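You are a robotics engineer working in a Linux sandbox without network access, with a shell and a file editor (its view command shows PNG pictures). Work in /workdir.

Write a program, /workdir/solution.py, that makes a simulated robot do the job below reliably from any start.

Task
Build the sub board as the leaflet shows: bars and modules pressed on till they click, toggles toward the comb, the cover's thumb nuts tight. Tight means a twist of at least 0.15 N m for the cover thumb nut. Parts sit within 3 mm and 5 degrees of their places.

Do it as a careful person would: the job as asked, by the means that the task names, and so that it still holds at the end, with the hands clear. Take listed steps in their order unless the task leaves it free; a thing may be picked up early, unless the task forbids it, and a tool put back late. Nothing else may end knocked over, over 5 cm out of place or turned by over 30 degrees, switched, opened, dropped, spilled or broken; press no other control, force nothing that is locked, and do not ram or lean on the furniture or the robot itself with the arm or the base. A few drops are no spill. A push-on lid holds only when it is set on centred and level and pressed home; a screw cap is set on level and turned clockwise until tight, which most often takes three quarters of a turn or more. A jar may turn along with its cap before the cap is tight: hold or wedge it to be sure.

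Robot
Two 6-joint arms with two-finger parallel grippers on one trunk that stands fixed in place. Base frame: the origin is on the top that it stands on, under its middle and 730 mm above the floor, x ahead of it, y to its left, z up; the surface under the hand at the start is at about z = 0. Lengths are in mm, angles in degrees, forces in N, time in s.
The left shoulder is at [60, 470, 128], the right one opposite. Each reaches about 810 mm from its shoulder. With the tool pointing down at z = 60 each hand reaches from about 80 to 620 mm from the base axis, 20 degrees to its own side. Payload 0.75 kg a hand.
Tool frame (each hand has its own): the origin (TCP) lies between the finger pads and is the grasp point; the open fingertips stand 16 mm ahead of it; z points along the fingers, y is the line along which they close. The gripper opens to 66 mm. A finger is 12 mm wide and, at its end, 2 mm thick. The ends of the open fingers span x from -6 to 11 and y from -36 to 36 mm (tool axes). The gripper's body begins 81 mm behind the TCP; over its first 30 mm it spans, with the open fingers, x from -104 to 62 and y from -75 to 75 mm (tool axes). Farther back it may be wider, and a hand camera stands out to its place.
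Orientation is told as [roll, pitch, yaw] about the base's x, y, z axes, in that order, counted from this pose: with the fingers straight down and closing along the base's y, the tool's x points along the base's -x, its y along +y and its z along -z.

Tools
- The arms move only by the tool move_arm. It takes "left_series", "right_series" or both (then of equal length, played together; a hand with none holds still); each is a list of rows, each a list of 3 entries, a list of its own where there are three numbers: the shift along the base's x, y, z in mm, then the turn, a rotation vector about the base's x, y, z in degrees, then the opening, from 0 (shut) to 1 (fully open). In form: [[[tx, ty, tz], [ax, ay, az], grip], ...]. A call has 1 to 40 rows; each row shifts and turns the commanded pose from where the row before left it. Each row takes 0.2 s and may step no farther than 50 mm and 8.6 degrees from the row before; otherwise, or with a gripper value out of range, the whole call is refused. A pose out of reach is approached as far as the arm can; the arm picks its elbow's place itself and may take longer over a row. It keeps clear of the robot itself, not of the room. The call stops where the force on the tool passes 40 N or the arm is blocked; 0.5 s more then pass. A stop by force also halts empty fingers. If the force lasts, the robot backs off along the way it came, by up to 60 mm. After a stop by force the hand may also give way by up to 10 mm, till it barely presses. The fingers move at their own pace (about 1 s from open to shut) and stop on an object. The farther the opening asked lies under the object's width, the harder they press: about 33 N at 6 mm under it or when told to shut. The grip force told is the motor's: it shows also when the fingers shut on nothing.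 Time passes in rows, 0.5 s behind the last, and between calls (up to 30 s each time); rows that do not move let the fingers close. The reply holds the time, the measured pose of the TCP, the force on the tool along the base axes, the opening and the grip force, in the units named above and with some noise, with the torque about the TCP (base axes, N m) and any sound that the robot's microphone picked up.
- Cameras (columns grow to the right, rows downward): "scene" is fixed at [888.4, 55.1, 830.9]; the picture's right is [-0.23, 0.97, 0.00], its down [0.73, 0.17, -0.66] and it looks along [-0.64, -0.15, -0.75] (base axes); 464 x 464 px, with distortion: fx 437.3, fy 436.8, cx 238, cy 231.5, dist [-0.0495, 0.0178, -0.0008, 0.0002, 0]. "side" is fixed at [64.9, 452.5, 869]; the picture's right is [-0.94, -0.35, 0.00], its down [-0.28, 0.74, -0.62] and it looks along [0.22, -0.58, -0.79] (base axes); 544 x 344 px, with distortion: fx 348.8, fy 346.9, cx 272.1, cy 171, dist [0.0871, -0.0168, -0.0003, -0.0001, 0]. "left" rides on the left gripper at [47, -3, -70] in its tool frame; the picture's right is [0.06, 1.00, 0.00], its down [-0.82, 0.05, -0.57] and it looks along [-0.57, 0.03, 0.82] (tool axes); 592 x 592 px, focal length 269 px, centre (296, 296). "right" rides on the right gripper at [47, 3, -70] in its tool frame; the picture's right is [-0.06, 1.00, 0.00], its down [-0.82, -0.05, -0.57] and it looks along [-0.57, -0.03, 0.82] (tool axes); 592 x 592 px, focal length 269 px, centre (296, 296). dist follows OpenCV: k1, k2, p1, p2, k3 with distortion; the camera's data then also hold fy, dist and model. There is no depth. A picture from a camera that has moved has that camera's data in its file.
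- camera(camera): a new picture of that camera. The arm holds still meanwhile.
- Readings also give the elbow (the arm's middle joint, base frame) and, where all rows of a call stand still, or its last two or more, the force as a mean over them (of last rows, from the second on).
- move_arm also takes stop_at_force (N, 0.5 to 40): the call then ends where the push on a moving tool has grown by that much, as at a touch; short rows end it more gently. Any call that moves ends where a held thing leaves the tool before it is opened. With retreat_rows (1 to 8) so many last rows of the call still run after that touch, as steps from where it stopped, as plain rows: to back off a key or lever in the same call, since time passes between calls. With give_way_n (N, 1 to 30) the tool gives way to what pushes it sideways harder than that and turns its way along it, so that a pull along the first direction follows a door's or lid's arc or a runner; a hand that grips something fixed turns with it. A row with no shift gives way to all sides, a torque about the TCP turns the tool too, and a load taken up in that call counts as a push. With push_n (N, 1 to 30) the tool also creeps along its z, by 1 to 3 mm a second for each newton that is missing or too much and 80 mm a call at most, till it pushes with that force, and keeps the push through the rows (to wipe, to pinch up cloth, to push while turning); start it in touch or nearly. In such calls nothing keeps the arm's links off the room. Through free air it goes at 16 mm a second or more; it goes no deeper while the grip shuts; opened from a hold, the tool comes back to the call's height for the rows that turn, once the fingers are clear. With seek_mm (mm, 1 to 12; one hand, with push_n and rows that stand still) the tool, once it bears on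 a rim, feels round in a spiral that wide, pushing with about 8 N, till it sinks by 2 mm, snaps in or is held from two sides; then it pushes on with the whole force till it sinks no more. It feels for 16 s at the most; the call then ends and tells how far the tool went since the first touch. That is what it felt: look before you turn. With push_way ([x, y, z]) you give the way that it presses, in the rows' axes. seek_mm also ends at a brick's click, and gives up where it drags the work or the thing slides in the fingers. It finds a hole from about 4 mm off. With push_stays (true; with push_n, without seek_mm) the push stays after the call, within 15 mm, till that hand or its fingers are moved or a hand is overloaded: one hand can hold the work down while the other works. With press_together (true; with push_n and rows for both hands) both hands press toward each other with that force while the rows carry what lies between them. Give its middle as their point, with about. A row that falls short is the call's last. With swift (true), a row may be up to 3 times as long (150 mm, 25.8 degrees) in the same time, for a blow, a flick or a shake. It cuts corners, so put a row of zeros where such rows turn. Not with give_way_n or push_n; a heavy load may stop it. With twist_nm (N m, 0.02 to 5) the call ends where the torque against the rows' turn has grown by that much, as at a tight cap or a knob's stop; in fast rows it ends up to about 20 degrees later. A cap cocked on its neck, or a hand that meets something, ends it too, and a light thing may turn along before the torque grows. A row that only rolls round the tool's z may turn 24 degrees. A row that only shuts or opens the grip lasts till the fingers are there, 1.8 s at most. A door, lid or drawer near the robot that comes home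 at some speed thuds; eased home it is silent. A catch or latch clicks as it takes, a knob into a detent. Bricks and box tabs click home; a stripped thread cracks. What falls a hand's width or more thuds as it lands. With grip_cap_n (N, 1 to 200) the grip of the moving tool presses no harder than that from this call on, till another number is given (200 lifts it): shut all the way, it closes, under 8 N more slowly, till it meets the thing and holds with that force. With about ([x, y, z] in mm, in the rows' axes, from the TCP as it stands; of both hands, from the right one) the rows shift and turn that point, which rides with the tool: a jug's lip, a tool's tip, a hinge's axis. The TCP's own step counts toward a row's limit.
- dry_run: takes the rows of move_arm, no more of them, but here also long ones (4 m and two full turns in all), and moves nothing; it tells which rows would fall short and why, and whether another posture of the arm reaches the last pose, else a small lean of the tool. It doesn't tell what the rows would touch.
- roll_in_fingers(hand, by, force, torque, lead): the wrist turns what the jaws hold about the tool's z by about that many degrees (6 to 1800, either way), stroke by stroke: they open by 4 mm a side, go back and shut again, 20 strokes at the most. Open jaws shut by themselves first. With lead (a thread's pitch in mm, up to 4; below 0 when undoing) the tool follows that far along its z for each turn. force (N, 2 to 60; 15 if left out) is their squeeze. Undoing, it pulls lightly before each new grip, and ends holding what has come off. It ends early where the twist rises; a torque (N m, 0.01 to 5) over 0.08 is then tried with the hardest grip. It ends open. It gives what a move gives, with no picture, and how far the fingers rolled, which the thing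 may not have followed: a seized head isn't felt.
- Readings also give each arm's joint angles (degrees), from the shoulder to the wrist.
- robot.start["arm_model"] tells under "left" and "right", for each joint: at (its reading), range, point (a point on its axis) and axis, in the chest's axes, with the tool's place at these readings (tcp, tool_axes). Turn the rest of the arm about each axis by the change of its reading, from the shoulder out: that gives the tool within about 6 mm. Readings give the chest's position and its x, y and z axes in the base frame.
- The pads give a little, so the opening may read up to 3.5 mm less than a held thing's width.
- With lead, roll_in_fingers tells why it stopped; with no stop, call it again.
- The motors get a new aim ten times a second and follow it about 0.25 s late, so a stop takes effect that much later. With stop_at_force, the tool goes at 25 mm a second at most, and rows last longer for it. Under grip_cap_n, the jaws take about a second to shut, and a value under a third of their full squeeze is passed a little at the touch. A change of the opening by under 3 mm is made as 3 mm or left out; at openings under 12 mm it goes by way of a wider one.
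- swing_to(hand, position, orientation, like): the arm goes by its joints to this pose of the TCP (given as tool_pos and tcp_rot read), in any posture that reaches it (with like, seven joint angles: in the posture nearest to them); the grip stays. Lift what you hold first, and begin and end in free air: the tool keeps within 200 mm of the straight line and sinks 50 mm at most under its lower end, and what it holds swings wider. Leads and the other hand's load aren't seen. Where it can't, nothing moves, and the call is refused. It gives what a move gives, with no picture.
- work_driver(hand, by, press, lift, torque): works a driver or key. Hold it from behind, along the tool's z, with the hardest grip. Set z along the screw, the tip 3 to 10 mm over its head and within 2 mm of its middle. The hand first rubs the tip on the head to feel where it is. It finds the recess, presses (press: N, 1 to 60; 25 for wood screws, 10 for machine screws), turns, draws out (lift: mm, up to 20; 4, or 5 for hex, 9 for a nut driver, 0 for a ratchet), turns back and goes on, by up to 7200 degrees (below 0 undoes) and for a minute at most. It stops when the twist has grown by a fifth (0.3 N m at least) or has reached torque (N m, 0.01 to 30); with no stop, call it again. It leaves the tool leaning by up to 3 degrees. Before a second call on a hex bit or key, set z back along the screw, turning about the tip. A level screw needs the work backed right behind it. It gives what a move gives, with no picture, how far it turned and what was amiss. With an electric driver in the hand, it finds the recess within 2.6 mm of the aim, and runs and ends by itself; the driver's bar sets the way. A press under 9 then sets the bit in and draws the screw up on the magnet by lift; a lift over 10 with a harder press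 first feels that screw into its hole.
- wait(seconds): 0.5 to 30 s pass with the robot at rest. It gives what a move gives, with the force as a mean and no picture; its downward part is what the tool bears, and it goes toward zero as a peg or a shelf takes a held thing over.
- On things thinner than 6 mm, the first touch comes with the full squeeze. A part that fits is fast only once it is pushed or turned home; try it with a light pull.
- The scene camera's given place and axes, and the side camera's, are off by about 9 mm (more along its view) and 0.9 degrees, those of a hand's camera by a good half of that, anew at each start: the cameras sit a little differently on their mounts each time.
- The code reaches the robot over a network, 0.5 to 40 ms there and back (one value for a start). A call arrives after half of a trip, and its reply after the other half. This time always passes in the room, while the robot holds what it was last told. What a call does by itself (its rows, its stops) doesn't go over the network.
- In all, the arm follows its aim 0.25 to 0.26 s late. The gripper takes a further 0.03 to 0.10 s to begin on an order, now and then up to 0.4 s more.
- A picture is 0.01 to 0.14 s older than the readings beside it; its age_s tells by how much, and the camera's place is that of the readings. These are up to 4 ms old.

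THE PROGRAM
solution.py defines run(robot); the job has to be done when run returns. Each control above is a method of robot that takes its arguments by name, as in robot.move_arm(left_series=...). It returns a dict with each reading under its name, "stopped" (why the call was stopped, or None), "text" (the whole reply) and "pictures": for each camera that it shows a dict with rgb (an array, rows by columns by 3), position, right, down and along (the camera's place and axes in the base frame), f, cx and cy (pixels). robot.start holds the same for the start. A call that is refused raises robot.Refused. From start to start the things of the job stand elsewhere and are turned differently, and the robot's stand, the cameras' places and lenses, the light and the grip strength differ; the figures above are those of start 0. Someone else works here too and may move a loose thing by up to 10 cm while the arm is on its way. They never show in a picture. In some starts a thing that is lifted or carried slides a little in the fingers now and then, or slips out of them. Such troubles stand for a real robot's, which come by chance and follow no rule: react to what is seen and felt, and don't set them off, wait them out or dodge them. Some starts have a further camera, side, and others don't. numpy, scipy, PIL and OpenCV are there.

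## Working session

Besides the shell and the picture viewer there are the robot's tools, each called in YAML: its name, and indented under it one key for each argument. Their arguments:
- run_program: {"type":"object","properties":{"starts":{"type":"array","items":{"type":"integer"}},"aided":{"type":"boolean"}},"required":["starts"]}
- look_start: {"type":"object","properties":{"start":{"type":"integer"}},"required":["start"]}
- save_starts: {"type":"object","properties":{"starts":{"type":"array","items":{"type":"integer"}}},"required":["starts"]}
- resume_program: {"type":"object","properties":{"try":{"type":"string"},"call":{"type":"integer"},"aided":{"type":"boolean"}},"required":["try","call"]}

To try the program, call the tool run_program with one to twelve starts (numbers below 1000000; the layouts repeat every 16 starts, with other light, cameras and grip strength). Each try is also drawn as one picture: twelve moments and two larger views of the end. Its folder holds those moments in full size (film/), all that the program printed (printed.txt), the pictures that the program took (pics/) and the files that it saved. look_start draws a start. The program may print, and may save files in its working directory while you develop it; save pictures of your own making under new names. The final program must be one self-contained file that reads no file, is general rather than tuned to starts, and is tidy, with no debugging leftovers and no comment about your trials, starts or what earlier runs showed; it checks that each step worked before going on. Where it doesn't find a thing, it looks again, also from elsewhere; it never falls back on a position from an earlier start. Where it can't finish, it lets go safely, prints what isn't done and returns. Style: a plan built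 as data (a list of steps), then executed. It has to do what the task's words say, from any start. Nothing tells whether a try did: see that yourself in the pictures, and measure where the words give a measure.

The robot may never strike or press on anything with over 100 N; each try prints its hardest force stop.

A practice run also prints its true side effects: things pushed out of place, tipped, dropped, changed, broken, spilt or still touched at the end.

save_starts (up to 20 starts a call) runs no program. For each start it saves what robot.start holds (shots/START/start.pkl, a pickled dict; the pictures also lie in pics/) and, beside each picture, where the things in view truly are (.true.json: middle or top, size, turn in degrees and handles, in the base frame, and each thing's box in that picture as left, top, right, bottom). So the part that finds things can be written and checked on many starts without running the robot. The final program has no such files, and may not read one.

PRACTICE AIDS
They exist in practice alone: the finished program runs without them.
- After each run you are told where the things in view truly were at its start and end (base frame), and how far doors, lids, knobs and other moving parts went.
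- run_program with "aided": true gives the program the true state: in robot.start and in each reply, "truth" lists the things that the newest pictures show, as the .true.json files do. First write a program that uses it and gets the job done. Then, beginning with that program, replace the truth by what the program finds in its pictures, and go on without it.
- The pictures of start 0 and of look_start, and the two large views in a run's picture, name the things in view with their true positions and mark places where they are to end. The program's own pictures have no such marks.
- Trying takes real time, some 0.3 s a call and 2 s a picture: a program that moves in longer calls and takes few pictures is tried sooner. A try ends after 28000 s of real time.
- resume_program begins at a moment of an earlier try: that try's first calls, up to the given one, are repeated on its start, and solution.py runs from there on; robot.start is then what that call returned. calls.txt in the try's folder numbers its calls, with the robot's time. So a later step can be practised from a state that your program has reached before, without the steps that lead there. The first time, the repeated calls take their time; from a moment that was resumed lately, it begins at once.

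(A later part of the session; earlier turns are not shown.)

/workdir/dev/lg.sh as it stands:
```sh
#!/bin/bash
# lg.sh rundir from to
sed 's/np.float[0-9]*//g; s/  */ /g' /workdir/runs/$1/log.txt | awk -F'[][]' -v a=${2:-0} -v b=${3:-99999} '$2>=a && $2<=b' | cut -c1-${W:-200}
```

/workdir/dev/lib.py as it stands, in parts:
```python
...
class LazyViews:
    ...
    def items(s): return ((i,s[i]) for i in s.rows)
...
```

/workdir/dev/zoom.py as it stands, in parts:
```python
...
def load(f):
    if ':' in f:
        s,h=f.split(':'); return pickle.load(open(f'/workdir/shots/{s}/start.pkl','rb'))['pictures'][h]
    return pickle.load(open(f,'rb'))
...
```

```bash
cd /workdir/dev; for d in $(ls ../runs | grep '^022_'); do echo "== $d"; grep -h "MISHAP\|SAID\|NOT LOC\|DETOUR\|relocate\|TAKEN" ../runs/$d/log.txt | cut -c1-170 | awk '{k=$0; sub(/^\[[0-9]+\] /,"",k); if(k!=p){print}; p=k}' | head -14; done
```

```text
== 022_start1008
[204] in hand neutral bar 0.28 0.62 [-0.02 -0.15  0.36  0.   -0.02 -0.07] [ 1.89 -0.03  1.76 -0.62  0.78 -0.66] TAKEN
[290] in hand main switch 0.19 0.63 [-0.06  0.09 -0.46 -0.06 -0.01 -0.02] [ 3.28  0.11  2.45 -0.12  0.09 -0.02] TAKEN
[709] in hand comb busbar 0.41 0.53 [-0.67  0.31 -0.18 -0.03  0.07  0.08] [-1.53 -0.16  1.18  0.11  0.57  0.54] TAKEN
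[718] in hand comb busbar 0.43 0.59 [ 0.15  0.04  0.16  0.    0.05 -0.01] [-0.55 -0.19  1.73 -0.2   0.45  0.79] TAKEN
== 022_start1009
[33] in hand cable entry 0 0.58 0.76 [ 0.63  0.06  0.86 -0.    0.02  0.11] [ 0.41 -0.02  2.41  0.02  1.54  0.31] TAKEN
[314] in hand earth leakage breaker 0.63 0.70 [-0.53 -0.01 -0.72  0.06 -0.79 -0.01] [-0.87 -0.01 -1.04  0.05 -1.37  0.02] TAKEN
[623] in hand blank module 0.70 0.76 [-0.53 -0.47 -0.17  0.15  0.06  0.09] [-0.54 -0.71 -0.04  0.45  0.17  0.17] TAKEN
[642] in hand comb busbar 0.51 0.68 [-0.29 -0.06  0.07 -0.02 -0.01  0.03] [0.13 0.05 0.9  0.12 2.67 0.16] TAKEN
[671] in hand sub board cover 0.20 0.56 [-0.08  0.39  0.41  0.06 -0.13  0.18] [-1.03 -0.15  4.85  0.56 -0.27  0.32] TAKEN
[683] in hand sub board cover 0.50 0.61 [ 0.01 -0.52 -0.02  0.24 -0.12  0.12] [ 0.16 -1.17 -1.15  1.45 -0.18  0.34] TAKEN
== 022_start1011
[71] in hand cable entry 2 0.48 0.70 [ 0.46  0.09  0.21  0.02 -0.01  0.09] [ 0.44  0.04  3.33 -0.01 -0.12  0.27] TAKEN
[85] SAID ["right hand out of reach, approached as far as the arm can: row 2 (row 2: the arm would meet the robot's body; short by 8.0 mm and 0.0 degrees)"]
[86] MISHAP cable entry the fingers did not get hold of it
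[99] in hand cable entry 1 0.39 0.60 [ 0.05  0.04  0.13  0.   -0.01  0.01] [-1.26 -0.02  3.31 -0.07 -0.85  0.04] TAKEN
[266] in hand main switch 0.29 0.58 [-0.37  0.07  0.82 -0.   -0.28  0.11] [-2.59  0.1   2.55 -0.16 -2.9  -0.14] TAKEN
[343] in hand earth leakage breaker 0.31 0.66 [ 1.35 -0.88  1.47  0.09  0.   -0.23] [ 0.76 -0.11  5.73  0.09  0.16  0.21] TAKEN
[576] in hand six amp breaker 0.57 0.68 [ 0.3   0.36  2.76 -0.13 -0.04 -0.  ] [ 0.24  0.22  3.86 -0.14  0.35 -0.03] TAKEN
[633] in hand blank module 0.55 0.65 [ 0.32  0.17  1.71  0.04 -0.05 -0.09] [ 0.33  0.29  2.58 -0.09  0.27 -0.09] TAKEN
[683] relocate 0.40 592.83 False
[683] NOT LOCATED
[683] in hand comb busbar 0.43 0.62 [-0.63 -0.01 -0.19  0.02 -0.06  0.18] [-1.25 -0.01 -0.76 -0.04 -2.97  0.53] TAKEN
[733] in hand sub board cover 0.41 0.54 [-0.49 -0.15  0.68  0.36 -0.25  0.17] [-0.53 -0.81 -0.24  1.24 -0.38  0.3 ] TAKEN
== 022_start1012
[65] in hand cable entry 1 0.65 0.74 [-0.17  0.08  0.42 -0.14  0.04  0.11] [-0.32  0.29  1.05 -0.96  0.54  0.05] TAKEN
[140] in hand earth bar 0.48 0.62 [-0.22 -0.19  0.38 -0.05 -0.02  0.21] [-0.51 -0.37  1.18 -0.3  -1.21  0.98] TAKEN
[241] in hand neutral bar 0.12 0.68 [-0.5  -0.01 -0.08  0.01  0.07 -0.03] [ 5.55 -0.25  4.41 -0.47  3.14  0.67] TAKEN
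[311] SAID ['stopped in row 6 (left hand): the held thing left the tool; the commanded pose is now the measured one']
[312] MISHAP main switch it slipped from the fingers
[456] in hand twenty five amp breaker 0.16 0.74 [ 0.05  0.15  0.01  0.1   0.1  -0.  ] [ 0.47  0.28 10.99 -0.07  0.37 -0.04] TAKEN
[629] in hand ten amp breaker 0.51 0.72 [ 0.63 -0.19  2.54  0.02  0.16  0.04] [ 0.67 -0.23  4.09  0.12  0.87  0.17] TAKEN
[736] SAID ['stopped in row 8 (right hand): the force on the tool passed its limit at 44 N (the readings are from after the stop); the commanded pose is now the measured 
[738] MISHAP blank module it does not go in
[738] DETOUR [120. -80.   0.]
[740] in hand blank module 0.06 0.76 [ 0.64  0.02  0.03 -0.02 -0.04  0.03] [  5.2   -0.25 -10.43   0.13   4.39   0.08] TAKEN
[792] in hand comb busbar 0.39 0.57 [-0.57 -0.05 -0.   -0.01  0.09 -0.02] [-0.85 -0.07  2.64 -0.07  2.24 -0.15] TAKEN
[820] in hand sub board cover 0.15 0.57 [-0.54  0.32 -0.09  0.15 -0.01  0.16] [-0.72  0.44  5.75 -0.38  0.26  0.07] TAKEN
[832] in hand sub board cover 0.46 0.60 [-0.23  0.44 -0.11  0.03 -0.24  0.23] [-0.02 -1.01  1.31  1.52 -0.37  0.31] TAKEN
== 022_start1014
[31] in hand cable entry 2 0.52 0.65 [-0.15  0.14 -0.57 -0.04  0.01  0.11] [ 0.38  0.17 -1.9   0.17 -0.09  0.7 ] TAKEN
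[91] SAID ["right hand out of reach, approached as far as the arm can: row 3 (row 3: the arm would meet the robot's body; short by 5.0 mm and 0.0 degrees)"]
[92] MISHAP cable entry the fingers did not get hold of it
[102] SAID ["right hand out of reach, approached as far as the arm can: row 3 (row 3: the arm would meet the robot's body; short by 5.0 mm and 0.0 degrees)"]
[103] MISHAP cable entry the fingers did not get hold of it
[172] in hand earth bar 0.47 0.58 [ 0.96 -0.06 -0.47 -0.14 -0.35 -0.2 ] [ 0.79  0.01 -0.32 -0.06 -0.95 -0.58] TAKEN
[193] in hand earth bar 0.51 0.68 [ 0.31 -0.04 -0.27 -0.04 -0.02  0.02] [ 0.51  0.08 -1.55  0.02 -0.87  0.46] TAKEN
[242] in hand neutral bar 0.60 0.71 [-0.14 -0.31  0.02  0.1  -0.02  0.24] [-0.48 -0.65  0.55  0.35 -0.3   0.78] TAKEN
[310] in hand main switch 0.61 0.77 [-0.12 -0.04  1.   -0.17 -0.44 -0.19] [-0.29 -0.01  1.82 -0.54 -1.43 -0.23] TAKEN
[381] MISHAP earth leakage breaker the hand cannot get down there
[381] DETOUR [120. -80.   0.]
[382] SAID ['stopped in row 4 (left hand): the held thing left the tool; the commanded pose is now the measured one']
[383] MISHAP earth leakage breaker it slipped from the fingers
[454] SAID ['stopped in row 6 (right hand): the held thing left the tool; the commanded pose is now the measured one']
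== 022_start1016
[32] in hand cable entry 2 0.59 0.73 [-0.   -0.03  0.72  0.18  0.01 -0.11] [-0.25 -0.33  1.67  0.98  1.44 -0.23] TAKEN
[34] in hand cable entry 2 0.34 0.64 [-0.25  0.21 -0.13  0.01 -0.02  0.04] [ 0.39  0.1   5.08 -0.36 -0.23  0.61] TAKEN
[67] in hand cable entry 1 0.61 0.71 [ 0.59  0.15  0.34 -0.03  0.07  0.3 ] [ 0.69 -0.08  0.48  0.1   0.62  1.24] TAKEN
[92] SAID ["right hand out of reach, approached as far as the arm can: row 18 (row 18: the arm would meet the robot's body; short by 10.0 mm and 1.0 degrees)"]
[93] SAID ["right hand out of reach, approached as far as the arm can: row 9 (row 9: the arm would meet the robot's body; short by 12.0 mm and 0.0 degrees)"]
[94] SAID ["right hand out of reach, approached as far as the arm can: row 11 (row 11: the arm would meet the robot's body; short by 12.0 mm and 0.0 degrees)"]
[94] MISHAP cable entry the way is blocked
[100] SAID ["right hand out of reach, approached as far as the arm can: row 18 (row 18: the arm would meet the robot's body; short by 11.0 mm and 1.0 degrees)"]
[101] SAID ["right hand out of reach, approached as far as the arm can: row 9 (row 9: the arm would meet the robot's body; short by 10.0 mm and 0.0 degrees)"]
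[102] SAID ["right hand out of reach, approached as far as the arm can: row 11 (row 11: the arm would meet the robot's body; short by 11.0 mm and 0.0 degrees)"]
[102] MISHAP cable entry the way is blocked
[108] SAID ["right hand out of reach, approached as far as the arm can: row 16 (row 16: the arm would meet the robot's body; short by 12.0 mm and 0.0 degrees)"]
[109] SAID ["right hand out of reach, approached as far as the arm can: row 9 (row 9: the arm would meet the robot's body; short by 12.0 mm and 0.0 degrees)"]
[110] SAID ["right hand out of reach, approached as far as the arm can: row 11 (row 11: the arm would meet the robot's body; short by 13.0 mm and 0.0 degrees)"]
== 022_start1017
[57] in hand cable entry 0 0.35 0.61 [ 0.12  0.17  0.1   0.1   0.01 -0.03] [-0.02 -0.14  3.17  0.74  6.85  0.36] TAKEN
[149] in hand cable entry 2 0.44 0.61 [ 0.41  0.18  0.59 -0.03 -0.08  0.05] [-0.06  0.13  0.73 -0.23 -3.75  0.34] TAKEN
== 022_start1019
[34] in hand cable entry 2 0.50 0.75 [ 0.34 -0.04  0.1   0.07 -0.04 -0.01] [-0.7  -0.05  2.58  0.07 -1.24 -0.32] TAKEN
[127] MISHAP cable entry there is no way to take hold of it
[132] NOT LOCATED
[193] MISHAP cable entry the hand cannot get down there
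[193] DETOUR [ 220.  -250.    14.9]
[206] MISHAP cable entry there is no way to take hold of it
[238] in hand cable entry 0 0.63 0.71 [ 0.01  0.05 -0.04  0.04  0.09  0.28] [ 0.12 -0.07 -0.02  0.3   0.74  0.96] TAKEN
[275] in hand earth bar 0.52 0.73 [ 0.4  -0.27  0.04 -0.13  0.06 -0.03] [ 1.12 -0.48  1.68 -0.16  2.99  0.37] TAKEN
[293] in hand earth bar 0.45 0.63 [0.33 0.18 0.02 0.12 0.08 0.18] [ 0.38 -0.05 -2.01  0.47  0.21  0.47] TAKEN
[363] in hand neutral bar 0.70 0.77 [ 0.21 -0.32 -0.64 -0.06 -0.04 -0.26] [ 0.58 -0.34 -1.27  0.12  0.27 -0.48] TAKEN
[381] in hand neutral bar 0.49 0.60 [ 0.37  0.13 -0.05  0.11  0.23  0.05] [ 0.35 -0.18 -1.96  0.67  0.28  0.01] TAKEN
[427] NOT LOCATED
[443] SAID ['stopped in row 6 (left hand): the held thing left the tool; the commanded pose is now the measured one']
[444] MISHAP main switch it slipped from the fingers
== 022_start1020
[239] in hand main switch 0.30 0.70 [ 0.91 -0.14  0.79 -0.07 -0.04  0.01] [ 0.11 -0.19  4.73  0.16 -1.55 -0.  ] TAKEN
[365] in hand twenty five amp breaker 0.27 0.71 [ 0.9  -0.16  0.77 -0.07 -0.01 -0.09] [ 1.68  0.03  3.7  -0.06  0.95 -0.05] TAKEN
[608] in hand blank module 0.47 0.60 [ 0.86  0.08  1.53 -0.17  0.09 -0.09] [0.92 0.3  2.82 0.05 0.77 0.01] TAKEN
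[695] NOT LOCATED
[703] in hand sub board cover 0.15 0.58 [ 0.25  0.04 -0.09  0.29  0.21 -0.04] [-1.32  1.8  10.86 -1.87  0.61  0.15] TAKEN
[714] in hand sub board cover 0.43 0.60 [-0.27 -0.39  0.29  0.33 -0.26 -0.02] [-0.44 -1.26 -1.15  1.92 -0.49  0.03] TAKEN
[724] SAID ["right hand out of reach, approached as far as the arm can: row 2 (row 2: the arm would meet the robot's body; short by 2.0 mm and 6.0 degrees)"]
[924] SAID ["right hand out of reach, approached as far as the arm can: row 20 (row 20: the arm would meet the robot's body; short by 9.0 mm and 0.0 degrees)"]
[925] SAID ["right hand out of reach, approached as far as the arm can: row 10 (row 10: the arm would meet the robot's body; short by 9.0 mm and 0.0 degrees)"]
[926] SAID ["right hand out of reach, approached as far as the arm can: row 12 (row 12: the arm would meet the robot's body; short by 10.0 mm and 0.0 degrees)"]
[928] SAID ["right hand out of reach, approached as far as the arm can: row 2 (row 2: the arm would meet the robot's body; short by 1.0 mm and 5.0 degrees)"]
[929] SAID ["right hand out of reach, approached as far as the arm can: row 27 (row 27: the arm would meet the robot's body; short by 29.0 mm and 0.0 degrees)"]
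[930] SAID ["right hand out of reach, approached as far as the arm can: row 10 (row 10: the arm would meet the robot's body; short by 4.0 mm and 0.0 degrees)"]
[930] MISHAP cover thumb nut the way is blocked
== 022_start1022
[67] in hand cable entry 0 0.69 0.78 [ 0.32 -0.02 -0.51 -0.03 -0.08  0.08] [ 0.56  0.06 -1.39 -0.18 -0.78  0.17] TAKEN
[465] in hand second twenty amp breaker 0.56 0.65 [-0.52 -0.19 -1.19 -0.   -0.37 -0.04] [-0.84 -0.21 -2.03  0.08 -1.05 -0.03] TAKEN
[654] in hand blank module 0.71 0.77 [-0.36 -0.64  0.09  0.29  0.11  0.12] [-0.31 -0.94  0.3   0.7   0.45  0.22] TAKEN
[727] in hand sub board cover 0.47 0.61 [-0.96 -0.25  0.3   0.25 -0.67  0.25] [-1.   -1.06 -1.09  1.81 -0.77  0.33] TAKEN
[948] SAID ["right hand out of reach, approached as far as the arm can: row 15 (row 15: the arm would meet the robot's body; short by 4.0 mm and 0.0 degrees)"]
[949] SAID ["right hand out of reach, approached as far as the arm can: row 10 (row 10: the arm would meet the robot's body; short by 6.0 mm and 0.0 degrees)"]
[950] SAID ["right hand out of reach, approached as far as the arm can: row 13 (row 13: the arm would meet the robot's body; short by 9.0 mm and 0.0 degrees)"]
[959] in hand cover thumb nut 1 0.50 0.71 [-0.21  0.02  0.2   0.05 -0.01  0.01] [ 1.94  0.   -2.4   0.   -0.01  0.  ] TAKEN
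```

```bash
cd /workdir/dev; python3 z4.py $(ls ../runs | grep '^02[012]_') 2>&1 | cut -c1-230
```

```text
start3 60 row 16/19 at [ 202. -474.  104.] q [-10. -38. 147.   6.  72.  32.] op 66 foot here 14 row 12 end -4 trunk 423 end [ 201. -474.   71.] [-10. -35. 152.   7.  64.  36.] 
start3 61 row 10/11 at [ 200. -472.  106.] q [ -9. -39. 147.   6.  73.  39.] op 66 foot here 12 row 1 end -4 trunk 420 end [ 201. -474.   71.] [-11. -35. 152.   7.  64.  36.] 
start11 205 row 3/5 at [ 231. -490.   38.] q [-42.  -5. 147.  32.  67.  35.] op 33 foot here 11 row 11 end 9 trunk 468 end [ 231. -489.   28.] [-41.  -3. 148.  33.  65.  34.] 
start11 216 row 2/5 at [ 232. -486.   42.] q [ -51.   11.  144.   39.   80. -160.] op 17 foot here 15 row 15 end 12 trunk 466 end [ 232. -485.   27.] [ -51.   15.  144.   39.   77. -162.] 
start12 803 row 14/14 at [ 131. -372.  100.] q [  55.  -41.  149.   -1.   75. -152.] op 66 foot here 1 row -12 end -12 trunk 277 end [ 129. -370.   78.] [  57.  -39.  153.   -1.   69. -150.] 
start15 934 row 24/25 at [ 188. -536.   70.] q [ -55.   -6.  141.   20.   82. -156.] op 35 foot here 2 row 3 end 2 trunk 497 end [ 190. -540.   50.] [ -55.   -2.  142.   20.   78. -158.] 
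start15 939 row 3/5 at [ 191. -539.   31.] q [ -54.    3.  141.   20.   75. -161.] op 47 foot here -2 row -4 end -4 trunk 501 end [ 189. -538.   18.] [ -55.    6.  142.   20.   72. -163.] 
start15 942 row 7/13 at [ 190. -536.   97.] q [ -51.  -10.  138.   17.   88. -153.] op 66 foot here 7 row 9 end 22 trunk 498 end [ 204. -531.   89.] [ -18.  -26.  143.   -4.   72. -141.] BLOCKED
start15 950 row 2/5 at [ 194. -545.   37.] q [-46. -10. 146.  14.  65.  30.] op 38 foot here 6 row 1 end -5 trunk 485 end [ 190. -539.   16.] [-46.  -7. 149.  16.  60.  28.] 
start15 961 row 2/4 at [ 189. -541.   32.] q [-53.   1. 142.  19.  73.  21.] op 47 foot here -3 row -5 end -4 trunk 503 end [ 190. -538.   15.] [-52.   4. 143.  19.  69.  20.] 
start7 119 row 2/5 at [ 179. -408.   52.] q [ 28. -30. 154.  -1.  61.  20.] op 24 foot here 2 row 2 end -6 trunk 306 end [ 178. -408.   34.] [ 29. -25. 155.  -1.  57.  20.] 
start7 142 row 6/13 at [ 208. -480.   81.] q [ -25.    1.  134.   15.   91. -153.] op 66 foot here 9 row 7 end 24 trunk 452 end [ 217. -468.  104.] [   5.  -36.  146.   -4.   69. -115.] 
start1011 85 row 2/3 at [ 201. -474.   70.] q [-10. -34. 152.   7.  64.  37.] op 24 foot here 11 row 6 end 4 trunk 422 end [ 201. -475.   57.] [-11. -32. 154.   7.  60.  36.] 
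start1014 91 row 3/4 at [ 200. -411.   51.] q [ 21. -28. 152.   2.  58.  71.] op 21 foot here 5 row 1 end -1 trunk 335 end [ 199. -410.   42.] [ 21. -26. 154.   2.  55.  72.] 
start1016 92 row 18/19 at [ 194. -499.  100.] q [ -4. -32. 145.  -5.  76. -91.] op 46 foot here 9 row 4 end -4 trunk 395 end [ 195. -499.   75.] [ -5. -28. 148.  -5.  70. -91.] 
start1016 108 row 16/17 at [ 182. -499.   98.] q [ -33.  -16.  140.   12.   88. -125.] op 46 foot here 2 row -5 end -12 trunk 453 end [ 183. -498.   72.] [ -33.  -12.  143.   13.   82. -127.] 
start1016 115 row 29/30 at [ 187. -505.   97.] q [-22. -22. 141.   5.  83.  67.] op 46 foot here 6 row -6 end -10 trunk 463 end [ 186. -506.   70.] [-22. -18. 144.   4.  76.  68.] 
start1016 126 row 4/8 at [ 209. -507.   90.] q [  5. -23. 143. -15.  76. 105.] op 65 foot here 11 row 8 end 4 trunk 437 end [ 187. -521.  107.] [-12. -36. 146.  -7.  76. 107.] 
start1020 724 row 2/15 at [ 141. -342.   84.] q [ 58. -24. 144.  -0.  72. -87.] op 66 foot here 7 row 10 end 16 trunk 219 end [ 146. -361.   55.] [ 53. -32. 154.  -1.  60.  -4.] 
start1020 924 row 20/20 at [ 176. -396.   95.] q [ 32. -29. 144.   0.  76. -85.] op 66 foot here -3 row -8 end -8 trunk 292 end [ 177. -395.   85.] [ 32. -28. 146.   0.  74. -85.] 
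start1020 929 row 27/28 at [ 178. -414.   99.] q [ 20. -27. 143.   4.  80.  20.] op 35 foot here 13 row -2 end -5 trunk 345 end [ 177. -415.   52.] [ 19. -21. 149.   4.  68.  18.] 
start1020 933 row 23/23 at [ 188. -392.   96.] q [ 31. -26. 142.   0.  76. -57.] op 66 foot here 12 row 4 end 4 trunk 298 end [ 187. -393.   84.] [ 32. -25. 144.  -0.  73. -57.] 
start1020 936 row 12/16 at [ 179. -412.   84.] q [ 21. -25. 145.   3.  76.   9.] op 35 foot here 9 row 6 end -5 trunk 342 end [ 177. -415.   52.] [ 19. -21. 149.   4.  68.  18.] 
start1020 940 row 10/14 at [ 185. -403.   91.] q [ 26. -26. 144.   2.  76. -31.] op 66 foot here 14 row 10 end 4 trunk 333 end [ 187. -393.   84.] [ 32. -25. 144.  -0.  73. -57.] 
start1020 952 row 29/31 at [ 172. -413.   98.] q [  28.  -26.  143.   -1.   82. -151.] op 35 foot here 9 row 7 end -8 trunk 331 end [ 172. -413.   54.] [  28.  -19.  148.   -1.   70. -151.] 
start1020 956 row 9/9 at [ 163. -411.  100.] q [  30.  -39.  148.   -0.   77. -147.] op 66 foot here 2 row -8 end -8 trunk 327 end [ 162. -410.   88.] [  31.  -37.  150.   -0.   74. -147.] 
start1022 948 row 15/16 at [ 142. -347.   97.] q [ 56. -29. 144.   0.  74. -91.] op 66 foot here 9 row 6 end -2 trunk 230 end [ 142. -348.   80.] [ 56. -28. 147.   0.  70. -91.] 
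```

```bash
cd /workdir/dev; ls; ls ../runs | grep '^01[678]'; ls ../runs/018*; grep -l "dry_run" *.py; grep -n "nut" truth_all.txt ../truth_all.txt 2>/dev/null | cut -c1-160
```

```text
all5.sh
an3.py
an5.py
ba.py
base.py
build.sh
cal_010_start106.pkl
cal_010_start107.pkl
cams0.pkl
cams1.pkl
cams2.pkl
cams3.pkl
cams4.pkl
cams5.pkl
cams6.pkl
debug.py
e1.py
e2.py
e3.py
e4.py
e5.py
edit.py
ev.py
fing0.py
fing1.py
found0.pkl
found1.pkl
found10.pkl
found11.pkl
found12.pkl
found13.pkl
found14.pkl
found15.pkl
found2.pkl
found3.pkl
found4.pkl
found5.pkl
found6.pkl
found7.pkl
found8.pkl
found9.pkl
found_old
g1.py
h1.py
h2.py
h3.py
hooks.py
k1.py
k2.py
k3.py
k4.py
k5.py
kin0.py
lg.sh
lib.py
m1.py
m2.py
m3.py
m4.py
m5.py
m6.py
m7.py
m8.py
m9.py
mkres.py
mon.sh
mont.py
o1.txt
o2.txt
old_geometry.py
old_vision.py
res.py
scene0.pkl
sm.py
src
src_old15
src_old20
src_old21
t1.py
t10.py
t11.py
t12.py
t13.py
t14.py
t2.py
t3.py
t4.py
t5.py
t6.py
t7.py
t8.py
t9.py
tints.npy
u1.py
u10.py
u2.py
u3.py
u4.py
u5.py
u6.py
u7.py
u8.py
u9.py
v1.py
w1.py
w2.py
w3.py
x1.py
x2.py
x3.py
x4.py
x5.py
x6.py
x7.py
y1.py
y2.py
y3.py
y4.py
y5.py
y6.py
z1.py
z2.py
z3.py
z4.py
zoom.py
016_start0
017_start3
018_start0
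calls.txt
cmds.pkl
dry.pkl
film
film.png
log.txt
pics
printed.txt
replay.pkl
solution.py
states.pkl
views.pkl
x7.py
../truth_all.txt:7:   cover thumb nut [226, -560, 9] [25, 25, 17] 144 180 [0, 17] 
../truth_all.txt:24:   cover thumb nut [221, -257, 24] [25, 25, 17] 48 0 [15, 32] 
../truth_all.txt:41:   cover thumb nut [135, -244, 9] [25, 25, 17] 1 0 [0, 17] 
../truth_all.txt:58:   cover thumb nut [130, -340, 9] [25, 25, 17] 16 0 [0, 17] 
../truth_all.txt:75:   cover thumb nut [136, -309, 9] [25, 25, 17] 89 0 [0, 17] 
../truth_all.txt:92:   cover thumb nut [220, -247, 24] [25, 25, 17] 176 0 [15, 32] 
../truth_all.txt:109:   cover thumb nut [274, -271, 24] [25, 25, 17] 4 0 [15, 32] 
../truth_all.txt:126:   cover thumb nut [243, -305, 24] [25, 25, 17] 92 7 [14, 34] 
../truth_all.txt:143:   cover thumb nut [155, -150, 9] [25, 25, 17] -148 0 [0, 17] 
../truth_all.txt:160:   cover thumb nut [221, -271, 24] [25, 25, 17] 127 7 [14, 35] 
../truth_all.txt:177:   cover thumb nut [163, -249, 9] [25, 25, 17] 10 0 [0, 17] 
../truth_all.txt:194:   cover thumb nut [261, -205, 24] [25, 25, 17] -28 0 [15, 32] 
../truth_all.txt:211:   cover thumb nut [141, -358, 9] [25, 25, 17] -73 0 [0, 17] 
../truth_all.txt:228:   cover thumb nut [283, -204, 24] [25, 25, 17] 175 0 [15, 32] 
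../truth_all.txt:245:   cover thumb nut [153, -375, 9] [25, 25, 17] 12 0 [0, 17] 
../truth_all.txt:262:   cover thumb nut [203, -530, 12] [25, 25, 17] -6 87 [-4, 28] 
```

```bash
cd /workdir/dev; W=170 ./lg.sh 022_start1020 718 760 | head -30; W=170 ./lg.sh 022_start1020 915 945 | head -40
```

```text
[721] RESULT sub board cover 0.68 0.68 [-0.47 -1.34 -0.14 -0.04 -0.83 0.14] []
[721] CHECKPOINT sub board cover
[721] LEG cover thumb nut 1 right [-2.5 0. 10.5] True [ 140.54 -357.7 -0.01] [222. 7. 92.] 0.01
[724] SAID ["right hand out of reach, approached as far as the arm can: row 2 (row 2: the arm would meet the robot's body; short by 2.0 mm and 6.0 degrees)"]
[726] examine cover thumb nut 1 [((0.56), (0.6)), ((0.55), (0.4))] 0.61 49.60 [ 0.16 -1.57 0.28 -6.24 0.68 -0. ]
[729] descent [ 0.67 1.35 -0.14 0.14 -0.2 -0.3 ] [-0.8 0.5 3.4]
[732] grip 23.90 25 [-0.87 -1.28 0.35 -0.03 -0.1 0.2 ] [ 0.21 0.3 0.11 0.09 -0.05 -0.2 ]
[734] in hand cover thumb nut 1 0.69 0.70 [-0.34 0.03 0.11 -0.03 -0.03 -0. ] [-0.49 0.03 0.39 -0.03 -0.03 -0. ] 
[737] in hand cover thumb nut 1 0.66 0.66 [-0.29 0.18 0.04 -0.01 -0.04 -0. ] [-0.42 0.2 0.29 -0.01 -0.05 -0. ] 
[739] in hand cover thumb nut 1 0.67 0.67 [-0.31 0.19 0.01 -0.01 -0.05 -0. ] [-0.41 0.22 0.2 -0.02 -0.06 -0. ] 
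[743] lined up 4 [-0.44 0.61 1.88 0.08 0.05 -0.05]
[744] sunk [-0.29 -0.17 -4.14 -0.17 0.21 -0.04] [1.2 2.6 2.7] False
[745] lowered [ 0.05 -0.3 -2.12 -0. 0.1 -0.04] [1. 0.5 8.4]
[746] in hand cover thumb nut 1 0.74 0.74 [-0.14 -0.04 0.11 -0.02 0.04 -0. ] [-0.28 -0.02 0.41 -0.01 0.03 -0. ] 
[746] by vision [ 0.23 -0.06 1.99 -0.05 -0.05 0.07] []
[758] regrip 22.60 [ 0.06 -0.63 0.73 0.26 -0.18 -0.1 ] [ 0.29 -0.21 1.2 -0.06 0.09 -0.09]
[915] roll -134.83 0.30 0.25 [-0.3 -2.2 5.1]
[916] roll -128.84 0.33 0.29 [1.8 2.5 4. ]
[916] stroke True 0.04 0.33 [-1.11 -0.62 -0.59] []
[923] RESULT cover thumb nut 1 0.60 0.76 [ 0.4 0.07 -2.37 0.58 -0.21 0. ] []
[923] CHECKPOINT cover thumb nut
[923] LEG cover thumb nut 0 right [ 0. -0. 10.5] False [ 171.18 -411.92 -0.02] [ 350. -480. 14.96] 15.02
[924] SAID ["right hand out of reach, approached as far as the arm can: row 20 (row 20: the arm would meet the robot's body; short by 9.0 mm and 0.0 degrees)"]
[925] SAID ["right hand out of reach, approached as far as the arm can: row 10 (row 10: the arm would meet the robot's body; short by 9.0 mm and 0.0 degrees)"]
[926] SAID ["right hand out of reach, approached as far as the arm can: row 12 (row 12: the arm would meet the robot's body; short by 10.0 mm and 0.0 degrees)"]
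[928] SAID ["right hand out of reach, approached as far as the arm can: row 2 (row 2: the arm would meet the robot's body; short by 1.0 mm and 5.0 degrees)"]
[929] SAID ["right hand out of reach, approached as far as the arm can: row 27 (row 27: the arm would meet the robot's body; short by 29.0 mm and 0.0 degrees)"]
[930] SAID ["right hand out of reach, approached as far as the arm can: row 10 (row 10: the arm would meet the robot's body; short by 4.0 mm and 0.0 degrees)"]
[930] MISHAP cover thumb nut the way is blocked
[930] LEG cover thumb nut 0 right [ 0. -0. 10.5] False [ 171.18 -411.92 -0.02] [ 350. -480. 14.96] 15.02
[932] SAID ["right hand out of reach, approached as far as the arm can: row 2 (row 2: the arm would meet the robot's body; short by 1.0 mm and 5.0 degrees)"]
[933] SAID ["right hand out of reach, approached as far as the arm can: row 23 (row 23: the arm would meet the robot's body; short by 9.0 mm and 0.0 degrees)"]
[934] SAID ["right hand out of reach, approached as far as the arm can: row 12 (row 12: the arm would meet the robot's body; short by 9.0 mm and 0.0 degrees)"]
[936] SAID ["right hand out of reach, approached as far as the arm can: row 12 (row 12: the arm would meet the robot's body; short by 1.0 mm and 3.0 degrees)"]
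[937] SAID ["right hand out of reach, approached as far as the arm can: row 13 (row 13: the arm would meet the robot's body; short by 29.0 mm and 0.0 degrees)"]
[938] SAID ["right hand out of reach, approached as far as the arm can: row 10 (row 10: the arm would meet the robot's body; short by 6.0 mm and 0.0 degrees)"]
[938] MISHAP cover thumb nut the way is blocked
[938] LEG cover thumb nut 0 right [ 0. -0. 10.5] False [ 171.18 -411.92 -0.02] [ 350. -480. 14.96] 15.02
[940] SAID ["right hand out of reach, approached as far as the arm can: row 10 (row 10: the arm would meet the robot's body; short by 2.0 mm and 7.0 degrees)"]
[941] SAID ["right hand out of reach, approached as far as the arm can: row 16 (row 16: the arm would meet the robot's body; short by 10.0 mm and 0.0 degrees)"]
[942] SAID ["right hand out of reach, approached as far as the arm can: row 12 (row 12: the arm would meet the robot's body; short by 10.0 mm and 0.0 degrees)"]
[944] SAID ["right hand out of reach, approached as far as the arm can: row 12 (row 12: the arm would meet the robot's body; short by 1.0 mm and 5.0 degrees)"]
[945] SAID ["right hand out of reach, approached as far as the arm can: row 13 (row 13: the arm would meet the robot's body; short by 31.0 mm and 0.0 degrees)"]
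```

```bash
cd /workdir/dev; cat x7.py; cat g1.py; python3 - <<'E'
import pickle
for n in range(16):
    f=pickle.load(open(f'found{n}.pkl','rb'))
    try:
        print(n,[(k,v[:3,3].round().astype(int).tolist()) for k,v in (f.items() if isinstance(f,dict) else f[0].items()) if v is not None and ((v[0,3]-60)**2+(v[1,3]+470)**2)**.5<185])
    except Exception as e: print(n,type(f),e); break
E
```

```text
def main(robot):
    rng=np.random.default_rng(1); arm=Arm(robot,'right',pose()); S=arm.shoulder; Ts=[]
    while len(Ts)<450:
        a=rng.uniform(-60,85)*RAD; u=np.array([np.cos(a),np.sin(a),0])
        ax=turn(rng.uniform(-5,55)*np.cross(Z,u))@turn(np.r_[rng.normal(size=2)*14,0])@turn(rng.uniform(0,360)*Z)@FINGERS_DOWN
        T=pose(S*[1,1,0]+rng.uniform(115,185)*u+rng.uniform(12,48)*Z,ax); q=solve_joints(S,T)
        if joint_room(q)<2 or not -22<foot_room(arm,T[None])[0]<12: continue
        qs=solve_joints(S,shifted(T,u*90+80*Z))
        if joint_room(qs)>-3: Ts.append((T,qs))
    out=[]
    for actual,grip,n in ((66,1.0,450),(66,0.3,100),(20,0.3,450)):
        arm.set_opening(actual)
        for T,qs in Ts[:n]:
            fr=list(linkage(S,np.linspace(arm.joints,qs,9)[1:])[0])+[T]; rows=[]; c=arm.command
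            for f in fr: s=offset(f,c); rows.append([s[:3].tolist(),s[3:].tolist(),grip]); c=f
            out.append((actual,grip,T,robot.dry_run(right_series=rows)['text']))
    pickle.dump(out,open('dry.pkl','wb'))
def dummy(): pass
_main=main
def main(robot):
    Arm.assume_command=lambda a:(setattr(a,'command',a.reading),setattr(a,'guessing',True))
    _main(robot)
from ba import *
fs=sorted(glob.glob('/workdir/runs/006_start8/p01[0-8]*.pkl'))
Ml,fit=calmount('left',[load(f) for f in sorted(glob.glob('/workdir/runs/006_start8/p00?_l_g*.pkl'))[:4]]); Ml=shifted(Ml,[3.3,0,0])
parts=[box((-22,22),150,(-81,-105),'black'),box((-104,-50),50,(-81,-135),'black'),box((36,62),36,(-66,-100),'black'),box((-30,30),76,(-105,-170),'black')]
ims=[]
for f in [fs[i] for i in (0,1,2,3,4,7)]:
    d=load(f); rd=d['read']; v=View(d,toolpose(rd,'left')@Ml); T=toolpose(rd,'right'); op=rd['right_opening']
    P,U,W=fsamples(op); P=P+[3.3,0,0]
    def measure(frame,wide):
        E=Edges(P,U,np.zeros(len(P),int),np.zeros((len(P),3)),W); k=v.inside(v.project(carry(frame,P))[0],4)
        return measure_edges([(v,carry(frame,P)[k],(U@frame[:3,:3].T)[k],Edges(*[e[k] for e in E]),frame[:3,3])],wide)
    T,fit=fit_frame(T,doubt(9,2.5),measure,8000,5); print(fit.score)
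    im=(255*(v.rgb/255)**.55).astype(np.uint8)[:,:,::-1].copy()
    S=Shape(parts,4)
    for pts,c in((S.points,(0,0,255)),(P,(0,255,0)),(np.vstack([(HULL+[3.3,0,0])*[1,s,1]+[0,s*op/2,0] for s in(1,-1)]),(0,255,255))):
        for p in v.project(carry(T,pts))[0]: cv2.circle(im,tuple(np.int32(p*16)),12 if c[2]!=c[1] else 30,c,-1,cv2.LINE_AA,4)
    p=591-v.project(carry(T,[-15,0,-65]))[0]; x,y=np.clip(p.astype(int),150,441)
    ims.append(cv2.resize(im[::-1,::-1][y-150:y+150,x-150:x+150],(540,540),interpolation=cv2.INTER_CUBIC))
sheet(ims,3)
0 [('cable entry 1', [226, -472, 15]), ('cover thumb nut 0', [190, -379, 15])]
1 [('cable entry 1', [163, -330, -1]), ('cable entry 2', [237, -508, 14])]
2 [('cable entry 0', [181, -521, 0]), ('cable entry 2', [215, -466, 15])]
3 [('cable entry 1', [196, -483, 15]), ('cable entry 2', [188, -376, 15]), ('cover thumb nut 1', [130, -340, 0])]
4 [('cable entry 0', [126, -358, 0]), ('cable entry 1', [226, -498, 15]), ('cover thumb nut 1', [135, -308, 0])]
5 [('cable entry 1', [165, -386, 0])]
6 [('cable entry 2', [198, -408, 15])]
7 []
8 [('cable entry 1', [196, -493, 15])]
9 [('cable entry 2', [175, -357, 5]), ('cover thumb nut 1', [225, -502, 15])]
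10 [('cable entry 0', [132, -380, 0]), ('cable entry 2', [228, -485, 15]), ('cover thumb nut 0', [171, -389, 2])]
11 [('cable entry 1', [151, -342, 2]), ('cable entry 2', [191, -449, 13]), ('cover thumb nut 1', [229, -401, 13])]
12 [('cover thumb nut 0', [171, -412, 0]), ('cover thumb nut 1', [140, -358, 0])]
13 [('cable entry 0', [141, -351, 25]), ('cover thumb nut 0', [136, -405, 1])]
14 [('cable entry 1', [192, -485, 15]), ('cover thumb nut 0', [152, -375, 0]), ('cover thumb nut 1', [234, -480, 15])]
15 [('cable entry 0', [155, -316, 0]), ('cable entry 2', [187, -385, 15])]
```

```bash
cd /workdir/dev; for d in 021_start13 021_start10 021_start15 021_start12; do echo $d; grep "LEG cover thumb\|LEG cable\|MISHAP" ../runs/$d/log.txt | sed 's/  */ /g' | cut -c1-150; done; python3 - <<'E'
import pickle,collections,re
o=pickle.load(open('/workdir/runs/018_start0/dry.pkl','rb'))
print(len(o)); 
for k in (0,1,2,3,5,8): print(o[k][0],o[k][1],o[k][2][:3,3].round(),o[k][3][:420].replace('\n',' | '))
E
ls -t /workdir/dev/*.py | head -30; grep -l "dry.pkl" *.py
```

```text
021_start13
[22] LEG cable entry 0 right (0, 0, 15) False [ 141.67 -352.26 0.81] [150. -10. -0.1] 0.17
[39] LEG cable entry 0 left (0, 0, 15) True [150.5 -9.87 -0.1 ] [376.6 -38. 23.6] 0.00
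[72] LEG cable entry 2 right (0, 0, 15) True [ 158.98 -223.97 -0.13] [376.6 -93. 26.4] 0.03
[101] LEG cable entry 1 right (-2.8, 0, 11.5) False [ 230.72 -385.9 37.99] [ 260. -421.25 20.35] 45.02
[105] LEG cable entry 1 right (0, 0, 15) True [ 231.04 -386.05 14.94] [ 376.6 -148. 23.6] 0.15
[109] LEG cable entry 1 right (-2.8, 0, 11.5) False [ 231.12 -385.5 38.87] [ 260. -421.25 20.35] 45.42
[113] LEG cable entry 1 right (0, 0, 15) True [ 231.15 -385.8 14.65] [ 376.6 -148. 23.6] 1.00
[546] MISHAP ten amp breaker it slipped from the fingers
[751] LEG cover thumb nut 0 right (0, 0, 10.5) True [ 282.7 -253.72 15.16] [222. 7. 92.] 0.04
[963] LEG cover thumb nut 1 right (0, 0, 10.5) False [ 136.44 -405.9 0.61] [ 350. -340. 14.96] 14.99
[981] LEG cover thumb nut 1 right (0, 0, 10.5) True [ 352.15 -341.89 14.96] [ 354. -193. 92.] 0.00
021_start10
[22] LEG cable entry 1 right (0, 0, 15) False [ 126.2 -213.78 -0.11] [150. -10. -0.1] 0.00
[39] LEG cable entry 1 left (0, 0, 15) True [149.91 -8.33 -0.1 ] [376.6 -38. 23.6] 0.00
[82] LEG cable entry 2 right (0, 0, 15) True [ 228.14 -485.14 15.03] [376.6 -93. 26.4] 0.07
[114] LEG cable entry 0 right (0, 0, 15) True [ 131.87 -380.02 0.2 ] [ 376.6 -148. 23.6] 0.04
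[241] MISHAP neutral bar it slipped from the fingers
[788] LEG cover thumb nut 1 right (0, 0, 10.5) True [ 162.76 -298.82 0.05] [222. 7. 92.] 0.03
[999] LEG cover thumb nut 0 right (0, 0, 10.5) False [ 171.27 -389.34 1.1 ] [ 350. -340. 14.96] 14.73
[1016] LEG cover thumb nut 0 right (0, 0, 10.5) True [ 352.75 -343.45 14.96] [ 354. -193. 92.] 0.00
[1029] MISHAP cover thumb nut it has turned in the fingers
[1036] LEG cover thumb nut 0 right (0, 0, 10.5) True [ 429.31 -350.83 14.96] [ 354. -193. 92.] 0.00
[1050] MISHAP cover thumb nut it has turned in the fingers
[1057] LEG cover thumb nut 0 right (0, 0, 10.5) True [ 429.27 -348.86 14.96] [ 354. -193. 92.] 0.00
021_start15
[22] LEG cable entry 0 right (0, 0, 15) True [ 154.88 -315.77 -0.18] [376.6 -38. 23.6] 0.20
[56] LEG cable entry 2 right (0, 0, 15) True [ 158.02 -179.69 -0.18] [376.6 -93. 26.4] 0.03
[82] LEG cable entry 1 right (0, 0, 15) True [ 186.91 -384.85 15.1 ] [ 376.6 -148. 23.6] 0.17
[295] MISHAP earth leakage breaker it slipped from the fingers
[313] MISHAP earth leakage breaker the hand cannot get down there
[314] MISHAP earth leakage breaker it slipped from the fingers
[724] LEG cover thumb nut 1 right (0, 0, 10.5) True [ 273.79 -393.06 15.18] [222. 7. 92.] 0.04
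[930] LEG cover thumb nut 0 right (0, 0, 10.5) False [ 202.77 -522.37 10.54] [ 350. -480. 14.96] 43.18
[940] MISHAP cover thumb nut the fingers did not get hold of it
[940] LEG cover thumb nut 0 right (0, 0, 10.5) False [ 202.74 -521.59 11.51] [ 430. -480. 14.96] 29.75
[951] MISHAP cover thumb nut the fingers did not get hold of it
[951] LEG cover thumb nut 0 right (0, 0, 10.5) False [ 202.62 -521.73 11.01] [ 430. -480. 14.96] 41.63
[962] MISHAP cover thumb nut the fingers did not get hold of it
[962] LEG cover thumb nut 0 right (0, 0, 10.5) False [ 202.98 -521.87 11.17] [ 350. -480. 14.96] 40.60
[982] LEG cover thumb nut 0 right (0, 0, 10.5) True [ 350.72 -480.22 14.96] [ 354. -193. 92.] 0.00
021_start12
[21] LEG cable entry 2 right (2.8, 0, 11.5) False [ 225.37 -251.8 21.61] [ 250. -330. 14.9] 10.94
[25] LEG cable entry 2 right (0, 0, 15) True [ 220.05 -247.84 15.17] [376.6 -38. 23.6] 0.06
[61] LEG cable entry 1 right (-2.8, 0, 11.5) False [ 288.44 -377.73 20.66] [ 260. -480. 14.9] 30.01
[65] LEG cable entry 1 right (0, 0, 15) True [ 287.85 -382.11 16.5 ] [376.6 -93. 26.4] 4.65
[97] LEG cable entry 0 right (0, 0, 15) True [ 238.26 -402.83 14.99] [ 376.6 -148. 23.6] 0.10
[142] MISHAP earth bar the fingers did not get hold of it
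[766] MISHAP sub board cover it does not go in
[768] MISHAP sub board cover it slipped from the fingers
[802] LEG cover thumb nut 1 right (0, 0, 10.5) True [ 141.68 -357.88 0.02] [222. 7. 92.] 0.03
[1026] MISHAP cover thumb nut it does not sit in its place
[1026] LEG cover thumb nut 1 left (0, 0, 10.5) True [221.78 6.8 88.68] [222. 7. 92.] 0.78
[1039] MISHAP cover thumb nut it slipped from the fingers
[1048] LEG cover thumb nut 1 left (0, 0, 10.5) True [221.66 6.84 89.41] [222. 7. 92.] 0.01
[1136] MISHAP cover thumb nut it does not go in
[1142] MISHAP cover thumb nut the way is blocked
[1148] MISHAP cover thumb nut the way is blocked
[1150] MISHAP cover thumb nut it slipped from the fingers
[1234] LEG cover thumb nut 1 left (0, 0, 10.5) True [369.56 79.95 14.83] [222. 7. 92.] 0.00
[1240] MISHAP cover thumb nut the way is blocked
[1240] LEG cover thumb nut 1 left (0, 0, 10.5) True [369.56 79.95 14.83] [222. 7. 92.] 0.00
[1245] MISHAP cover thumb nut the way is blocked
[1245] LEG cover thumb nut 1 left (0, 0, 8.5) False [369.56 79.95 14.83] [480. 230. 14.96] 0.00
[1250] MISHAP cover thumb nut the way is blocked
[1250] LEG cover thumb nut 1 left (0, 0, 10.5) False [369.56 79.95 14.83] [210. 220. 14.96] 15.00
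[1256] MISHAP cover thumb nut the way is blocked
[1256] LEG cover thumb nut 1 left (0, 0, 10.5) True [369.56 79.95 14.83] [222. 7. 92.] 8.00
[1261] MISHAP cover thumb nut the way is blocked
[1261] LEG cover thumb nut 1 left (0, 0, 10.5) False [369.56 79.95 14.83] [480. 230. 14.96] 30.00
[1267] MISHAP cover thumb nut the way is blocked
[1267] LEG cover thumb nut 1 left (0, 0, 10.5) True [369.56 79.95 14.83] [222. 7. 92.] 0.00
[1273] MISHAP cover thumb nut the way is blocked
[1273] LEG cover thumb nut 1 left (0, 0, 10.5) False [369.56 79.95 14.83] [330. 150. 14.96] 45.00
[1279] MISHAP cover thumb nut the way is blocked
[1279] LEG cover thumb nut 1 left (0, 0, 8.5) False [369.56 79.95 14.83] [480. 230. 14.96] 0.00
[1285] MISHAP cover thumb nut the way is blocked
[1285] LEG cover thumb nut 1 left (0, 0, 10.5) False [369.56 79.95 14.83] [210. 220. 14.96] 15.00
[1290] MISHAP cover thumb nut the way is blocked
[1290] LEG cover thumb nut 1 left (0, 0, 10.5) True [369.56 79.95 14.83] [222. 7. 92.] 8.00
[1296] MISHAP cover thumb nut the way is blocked
[1296] LEG cover thumb nut 1 left (0, 0, 10.5) False [369.56 79.95 14.83] [480. 230. 14.96] 30.00
[1302] MISHAP cover thumb nut the way is blocked
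[1302] LEG cover thumb nut 1 left (0, 0, 10.5) True [369.56 79.95 14.83] [222. 7. 92.] 0.00
[1308] MISHAP cover thumb nut the way is blocked
[1308] LEG cover thumb nut 1 left (0, 0, 10.5) False [369.56 79.95 14.83] [210. 220. 14.96] 16.96
[1314] MISHAP cover thumb nut the way is blocked
1400
right base [ 214. -576.   75.] every row is in reach
right base [ 185. -583.   88.] every row is in reach
right base [  83. -301.   88.] every row is in reach
right base [ 170. -361.   47.] every row is in reach
right base [ 132. -365.   16.] right hand would fall short: row 9 (row 9: the arm would meet the robot's body; short by 31.0 mm and 0.0 degrees; no clear posture reaches the last pose from here)
right base [ 137. -341.   38.] right hand would fall short: row 9 (row 9: the arm would meet the robot's body; short by 21.0 mm and 0.0 degrees; no clear posture reaches the last pose from here; it does with the tool turned by [-22.0, 19.0, 7.0] degrees about the base axes)
/workdir/dev/z4.py
/workdir/dev/z3.py
/workdir/dev/z2.py
/workdir/dev/z1.py
/workdir/dev/hooks.py
/workdir/dev/t12.py
/workdir/dev/y6.py
/workdir/dev/y5.py
/workdir/dev/edit.py
/workdir/dev/y4.py
/workdir/dev/y3.py
/workdir/dev/y2.py
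/workdir/dev/lib.py
/workdir/dev/y1.py
/workdir/dev/sm.py
/workdir/dev/w3.py
/workdir/dev/w2.py
/workdir/dev/w1.py
/workdir/dev/debug.py
/workdir/dev/mkres.py
/workdir/dev/t14.py
/workdir/dev/v1.py
/workdir/dev/u10.py
/workdir/dev/x7.py
/workdir/dev/u9.py
/workdir/dev/u8.py
/workdir/dev/u6.py
/workdir/dev/h3.py
/workdir/dev/h1.py
/workdir/dev/h2.py
u10.py
u8.py
x7.py
```

```bash
cd /workdir/dev; cat u10.py | cut -c1-260; cat lib.py | cut -c1-200
```

```text
from lib import *
from scipy.optimize import minimize
D=pickle.load(open('/workdir/runs/019_start0/dry.pkl','rb')); D0=[(66,.5,T,t) for s,m,T,t in pickle.load(open('/workdir/runs/018_start0/dry.pkl','rb')) if m=='base']
L=np.array(['body' in d[3] for d in D]); print(L[:450].mean(),L[550:].mean(),(L[:100]!=L[450:550]).sum(),(L[:450]&~L[550:]).sum(),(~L[:450]&L[550:]).sum())
def best(f,y):
    o=np.argsort(f); e=np.cumsum(~y[o])+y.sum()-np.cumsum(y[o]); return f'err {e.min()}/{len(y)} at {f[o][e.argmin()]:.0f}; max blocked {f[y].max():.0f} p98 {np.percentile(f[y],98):.0f} min free {f[~y].min():.0f}'
A=[d for d in D[:450]+D[550:]+D0 if 'every' in d[3] or 'short: row 9 (row 9: the arm would meet the robot' in d[3]]
T=np.array([d[2] for d in A]); y=np.array(['body' in d[3] for d in A]); op=np.array([d[0] for d in A]); S=np.array([60,-470,0.])
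def loss(g): return np.logaddexp(0,np.where(y,1,-1)*g/2).sum()
def boxd(P,c,h,H): g=np.stack([np.abs(P[...,0]-c)-h[0],np.abs(P[...,1])-h[1],P[...,2]-H],-1); return np.linalg.norm(np.maximum(g,0),axis=-1)+np.minimum(g.max(-1),0)
def W(c): return np.einsum('nij,nkj->nki',T[:,:3,:3],c)+T[:,None,:3,3]-S
# physical: hand points vs plate box + column box, one margin
fing=np.array([[3,1,16],[3,20,-26],[-25,10,-60],[20,30,-60.]])
PF=W(np.concatenate([fing*[1,s,1]+np.outer(op/2*s,Y)[:,None] for s in (1,-1)],1)); PH=carry_all(T,HAND_SKIN[::3])-S
P=np.concatenate([PF,PH],1)
def f(p): return np.minimum(boxd(P,p[0],p[1:3],p[3]),boxd(P,p[4],p[5:7],p[7])).min(1)-p[8]
for x0 in ([0,100,100,10,0,60,60,100,20],[-10,50,30,20,0,30,30,60,80]):
    r=minimize(lambda p:loss(f(p)),x0,method='Powell',options=dict(maxiter=10)); print(r.x,r.fun,best(f(r.x),y))
def g(p):
    c=np.array([[0,s*p[4],p[5],p[6]] for s in (1,-1)]+[[0,s*p[7],p[8],p[9]] for s in (1,-1)]+[[p[10],0,p[11],p[12]]]+[[p[15],0,p[16],p[17]]])
    C=np.tile(c[:,:3],(len(T),1,1)); C[:,:2,1]+=np.outer((op-66)/2*p[13],[1,-1]); C[:,2:4,1]+=np.outer((op-66)/2*p[14],[1,-1])
    return (boxd(W(C),p[3],np.abs(p[:2]),p[2])-c[:,3]).min(1)
x0=np.array([32,22,32,0,35,-3,96,36,-54,118,-9,-120,159,.5,.5,-70,-100,100.])
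r=minimize(lambda p:loss(g(p))+1e-3*((p-x0)**2).sum(),x0,method='Powell'); print(r.x,r.fun,best(g(r.x),y))
import sys,glob,pickle,os,time
for _f in sorted(glob.glob('/workdir/dev/src/*.py')): exec(compile(open(_f).read(),_f,'exec'))
np.set_printoptions(precision=2,suppress=True,linewidth=220)
_s=open('/workdir/dev/ba.py').read(); exec(_s[_s.index('def overlay'):_s.index('class Par')])
def start(n): return pickle.load(open(f'/workdir/shots/{n}/start.pkl','rb'))
def unpack(p): return dict(p,rgb=cv2.imdecode(p['rgb'],1))
def replay(d): return pickle.load(open(f'/workdir/runs/{d}/replay.pkl','rb'))
def rundir(pat): return os.path.basename(sorted(glob.glob(f'/workdir/runs/{pat}'))[-1])
def survey(n):
    """views of layout n"""
    d=rundir(f'01[12]_start{112+n}'); R=replay(d); out,base,mounts,bases=pickle.load(open(f'/workdir/runs/{d}/views.pkl','rb')); vs=[]
    for side,i,frame,bl,loc,j in out:
        v=View(unpack(R[i][2]['pictures'][side]),frame,bl); v.side=side; v.name=f'{n}{side[0]}{len(vs)}'; v.located=loc; vs.append(v)
    return vs,bases,R
import re
def truth(n):
    txt=open('/workdir/truth_all.txt').read().split('== start ')[1:]; sh={2:-50,10:50,11:50,13:50}.get(n,0); out=[]
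    for l in [t for t in txt if int(t.split()[0])==n][0].splitlines()[1:]:
        m=re.match(r'\s*(.*?) (\[.*?\]) (\[.*?\]) (\S+) (\S+) (\[.*?\])',l)
        out.append((m[1],np.array(eval(m[2]),float)-[0,sh,0],float(m[4]),float(m[5])))
    return out
def versus(name,shape,frame,T):
    c=carry(frame,shape.middle); ts=[t for t in T if t[0] in name]; t=min(ts,key=lambda t:np.linalg.norm(t[1]-c))
    return c-t[1],t[3],angle(frame[:3,2],Z),t[2],np.degrees(np.arctan2(-frame[1,1],-frame[0,1]))
class LazyViews:
    def __init__(s,R,rows): s.R=R; s.rows={r[1]:r for r in rows}
    def __iter__(s): return iter(s.rows)
    def __contains__(s,i): return i in s.rows
    def __getitem__(s,i):
        tag,i,side,frame,bl,F,*more=s.rows[i]
        v=View(unpack(s.R[i][2]['pictures'][side]),frame,bl); v.name=str(i); v.tag=tag; v.i=i; v.F=F; v.side=side; v.more=more; return v
    def values(s): return (s[i] for i in s.rows)
    def items(s): return ((i,s[i]) for i in s.rows)
def snaps(d):
    R=replay(d); return LazyViews(R,pickle.load(open(f'/workdir/runs/{d}/views.pkl','rb'))),R
def bodies_of(v):
    ps=make_parts()
    for p in ps: p.frame=v.F[p.name]
    return [p for p in ps if p.frame is not None]
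def track(d,side):
    R=replay(d); S=np.array([60,470 if side=='left' else -470,127.9])
    def rd(r): return pose(r[side+'_tool_pos'],Rotation.from_euler('xyz',r[side+'_tcp_rot'],degrees=True).as_matrix()@FINGERS_DOWN)
    cmd=rd(R[0][2]); out=[]
    for i,(name,kw,r) in enumerate(R):
        if name!='move_arm' or side+'_series' not in kw: continue
        if r['stopped']: break
        path=[solve_joints(S,cmd)]
        for t,a,g in kw[side+'_series']: cmd=nudged(cmd,np.r_[t,a]); path.append(solve_joints(S,cmd))
        q=solve_joints(S,rd(r)); out.append((i,np.array(path),q,np.r_[r[side+'_ft_force'],r[side+'_wrist_torque']],r['time'],gravity_load(S,q)))
    return out
def dbg(*a): pass
```

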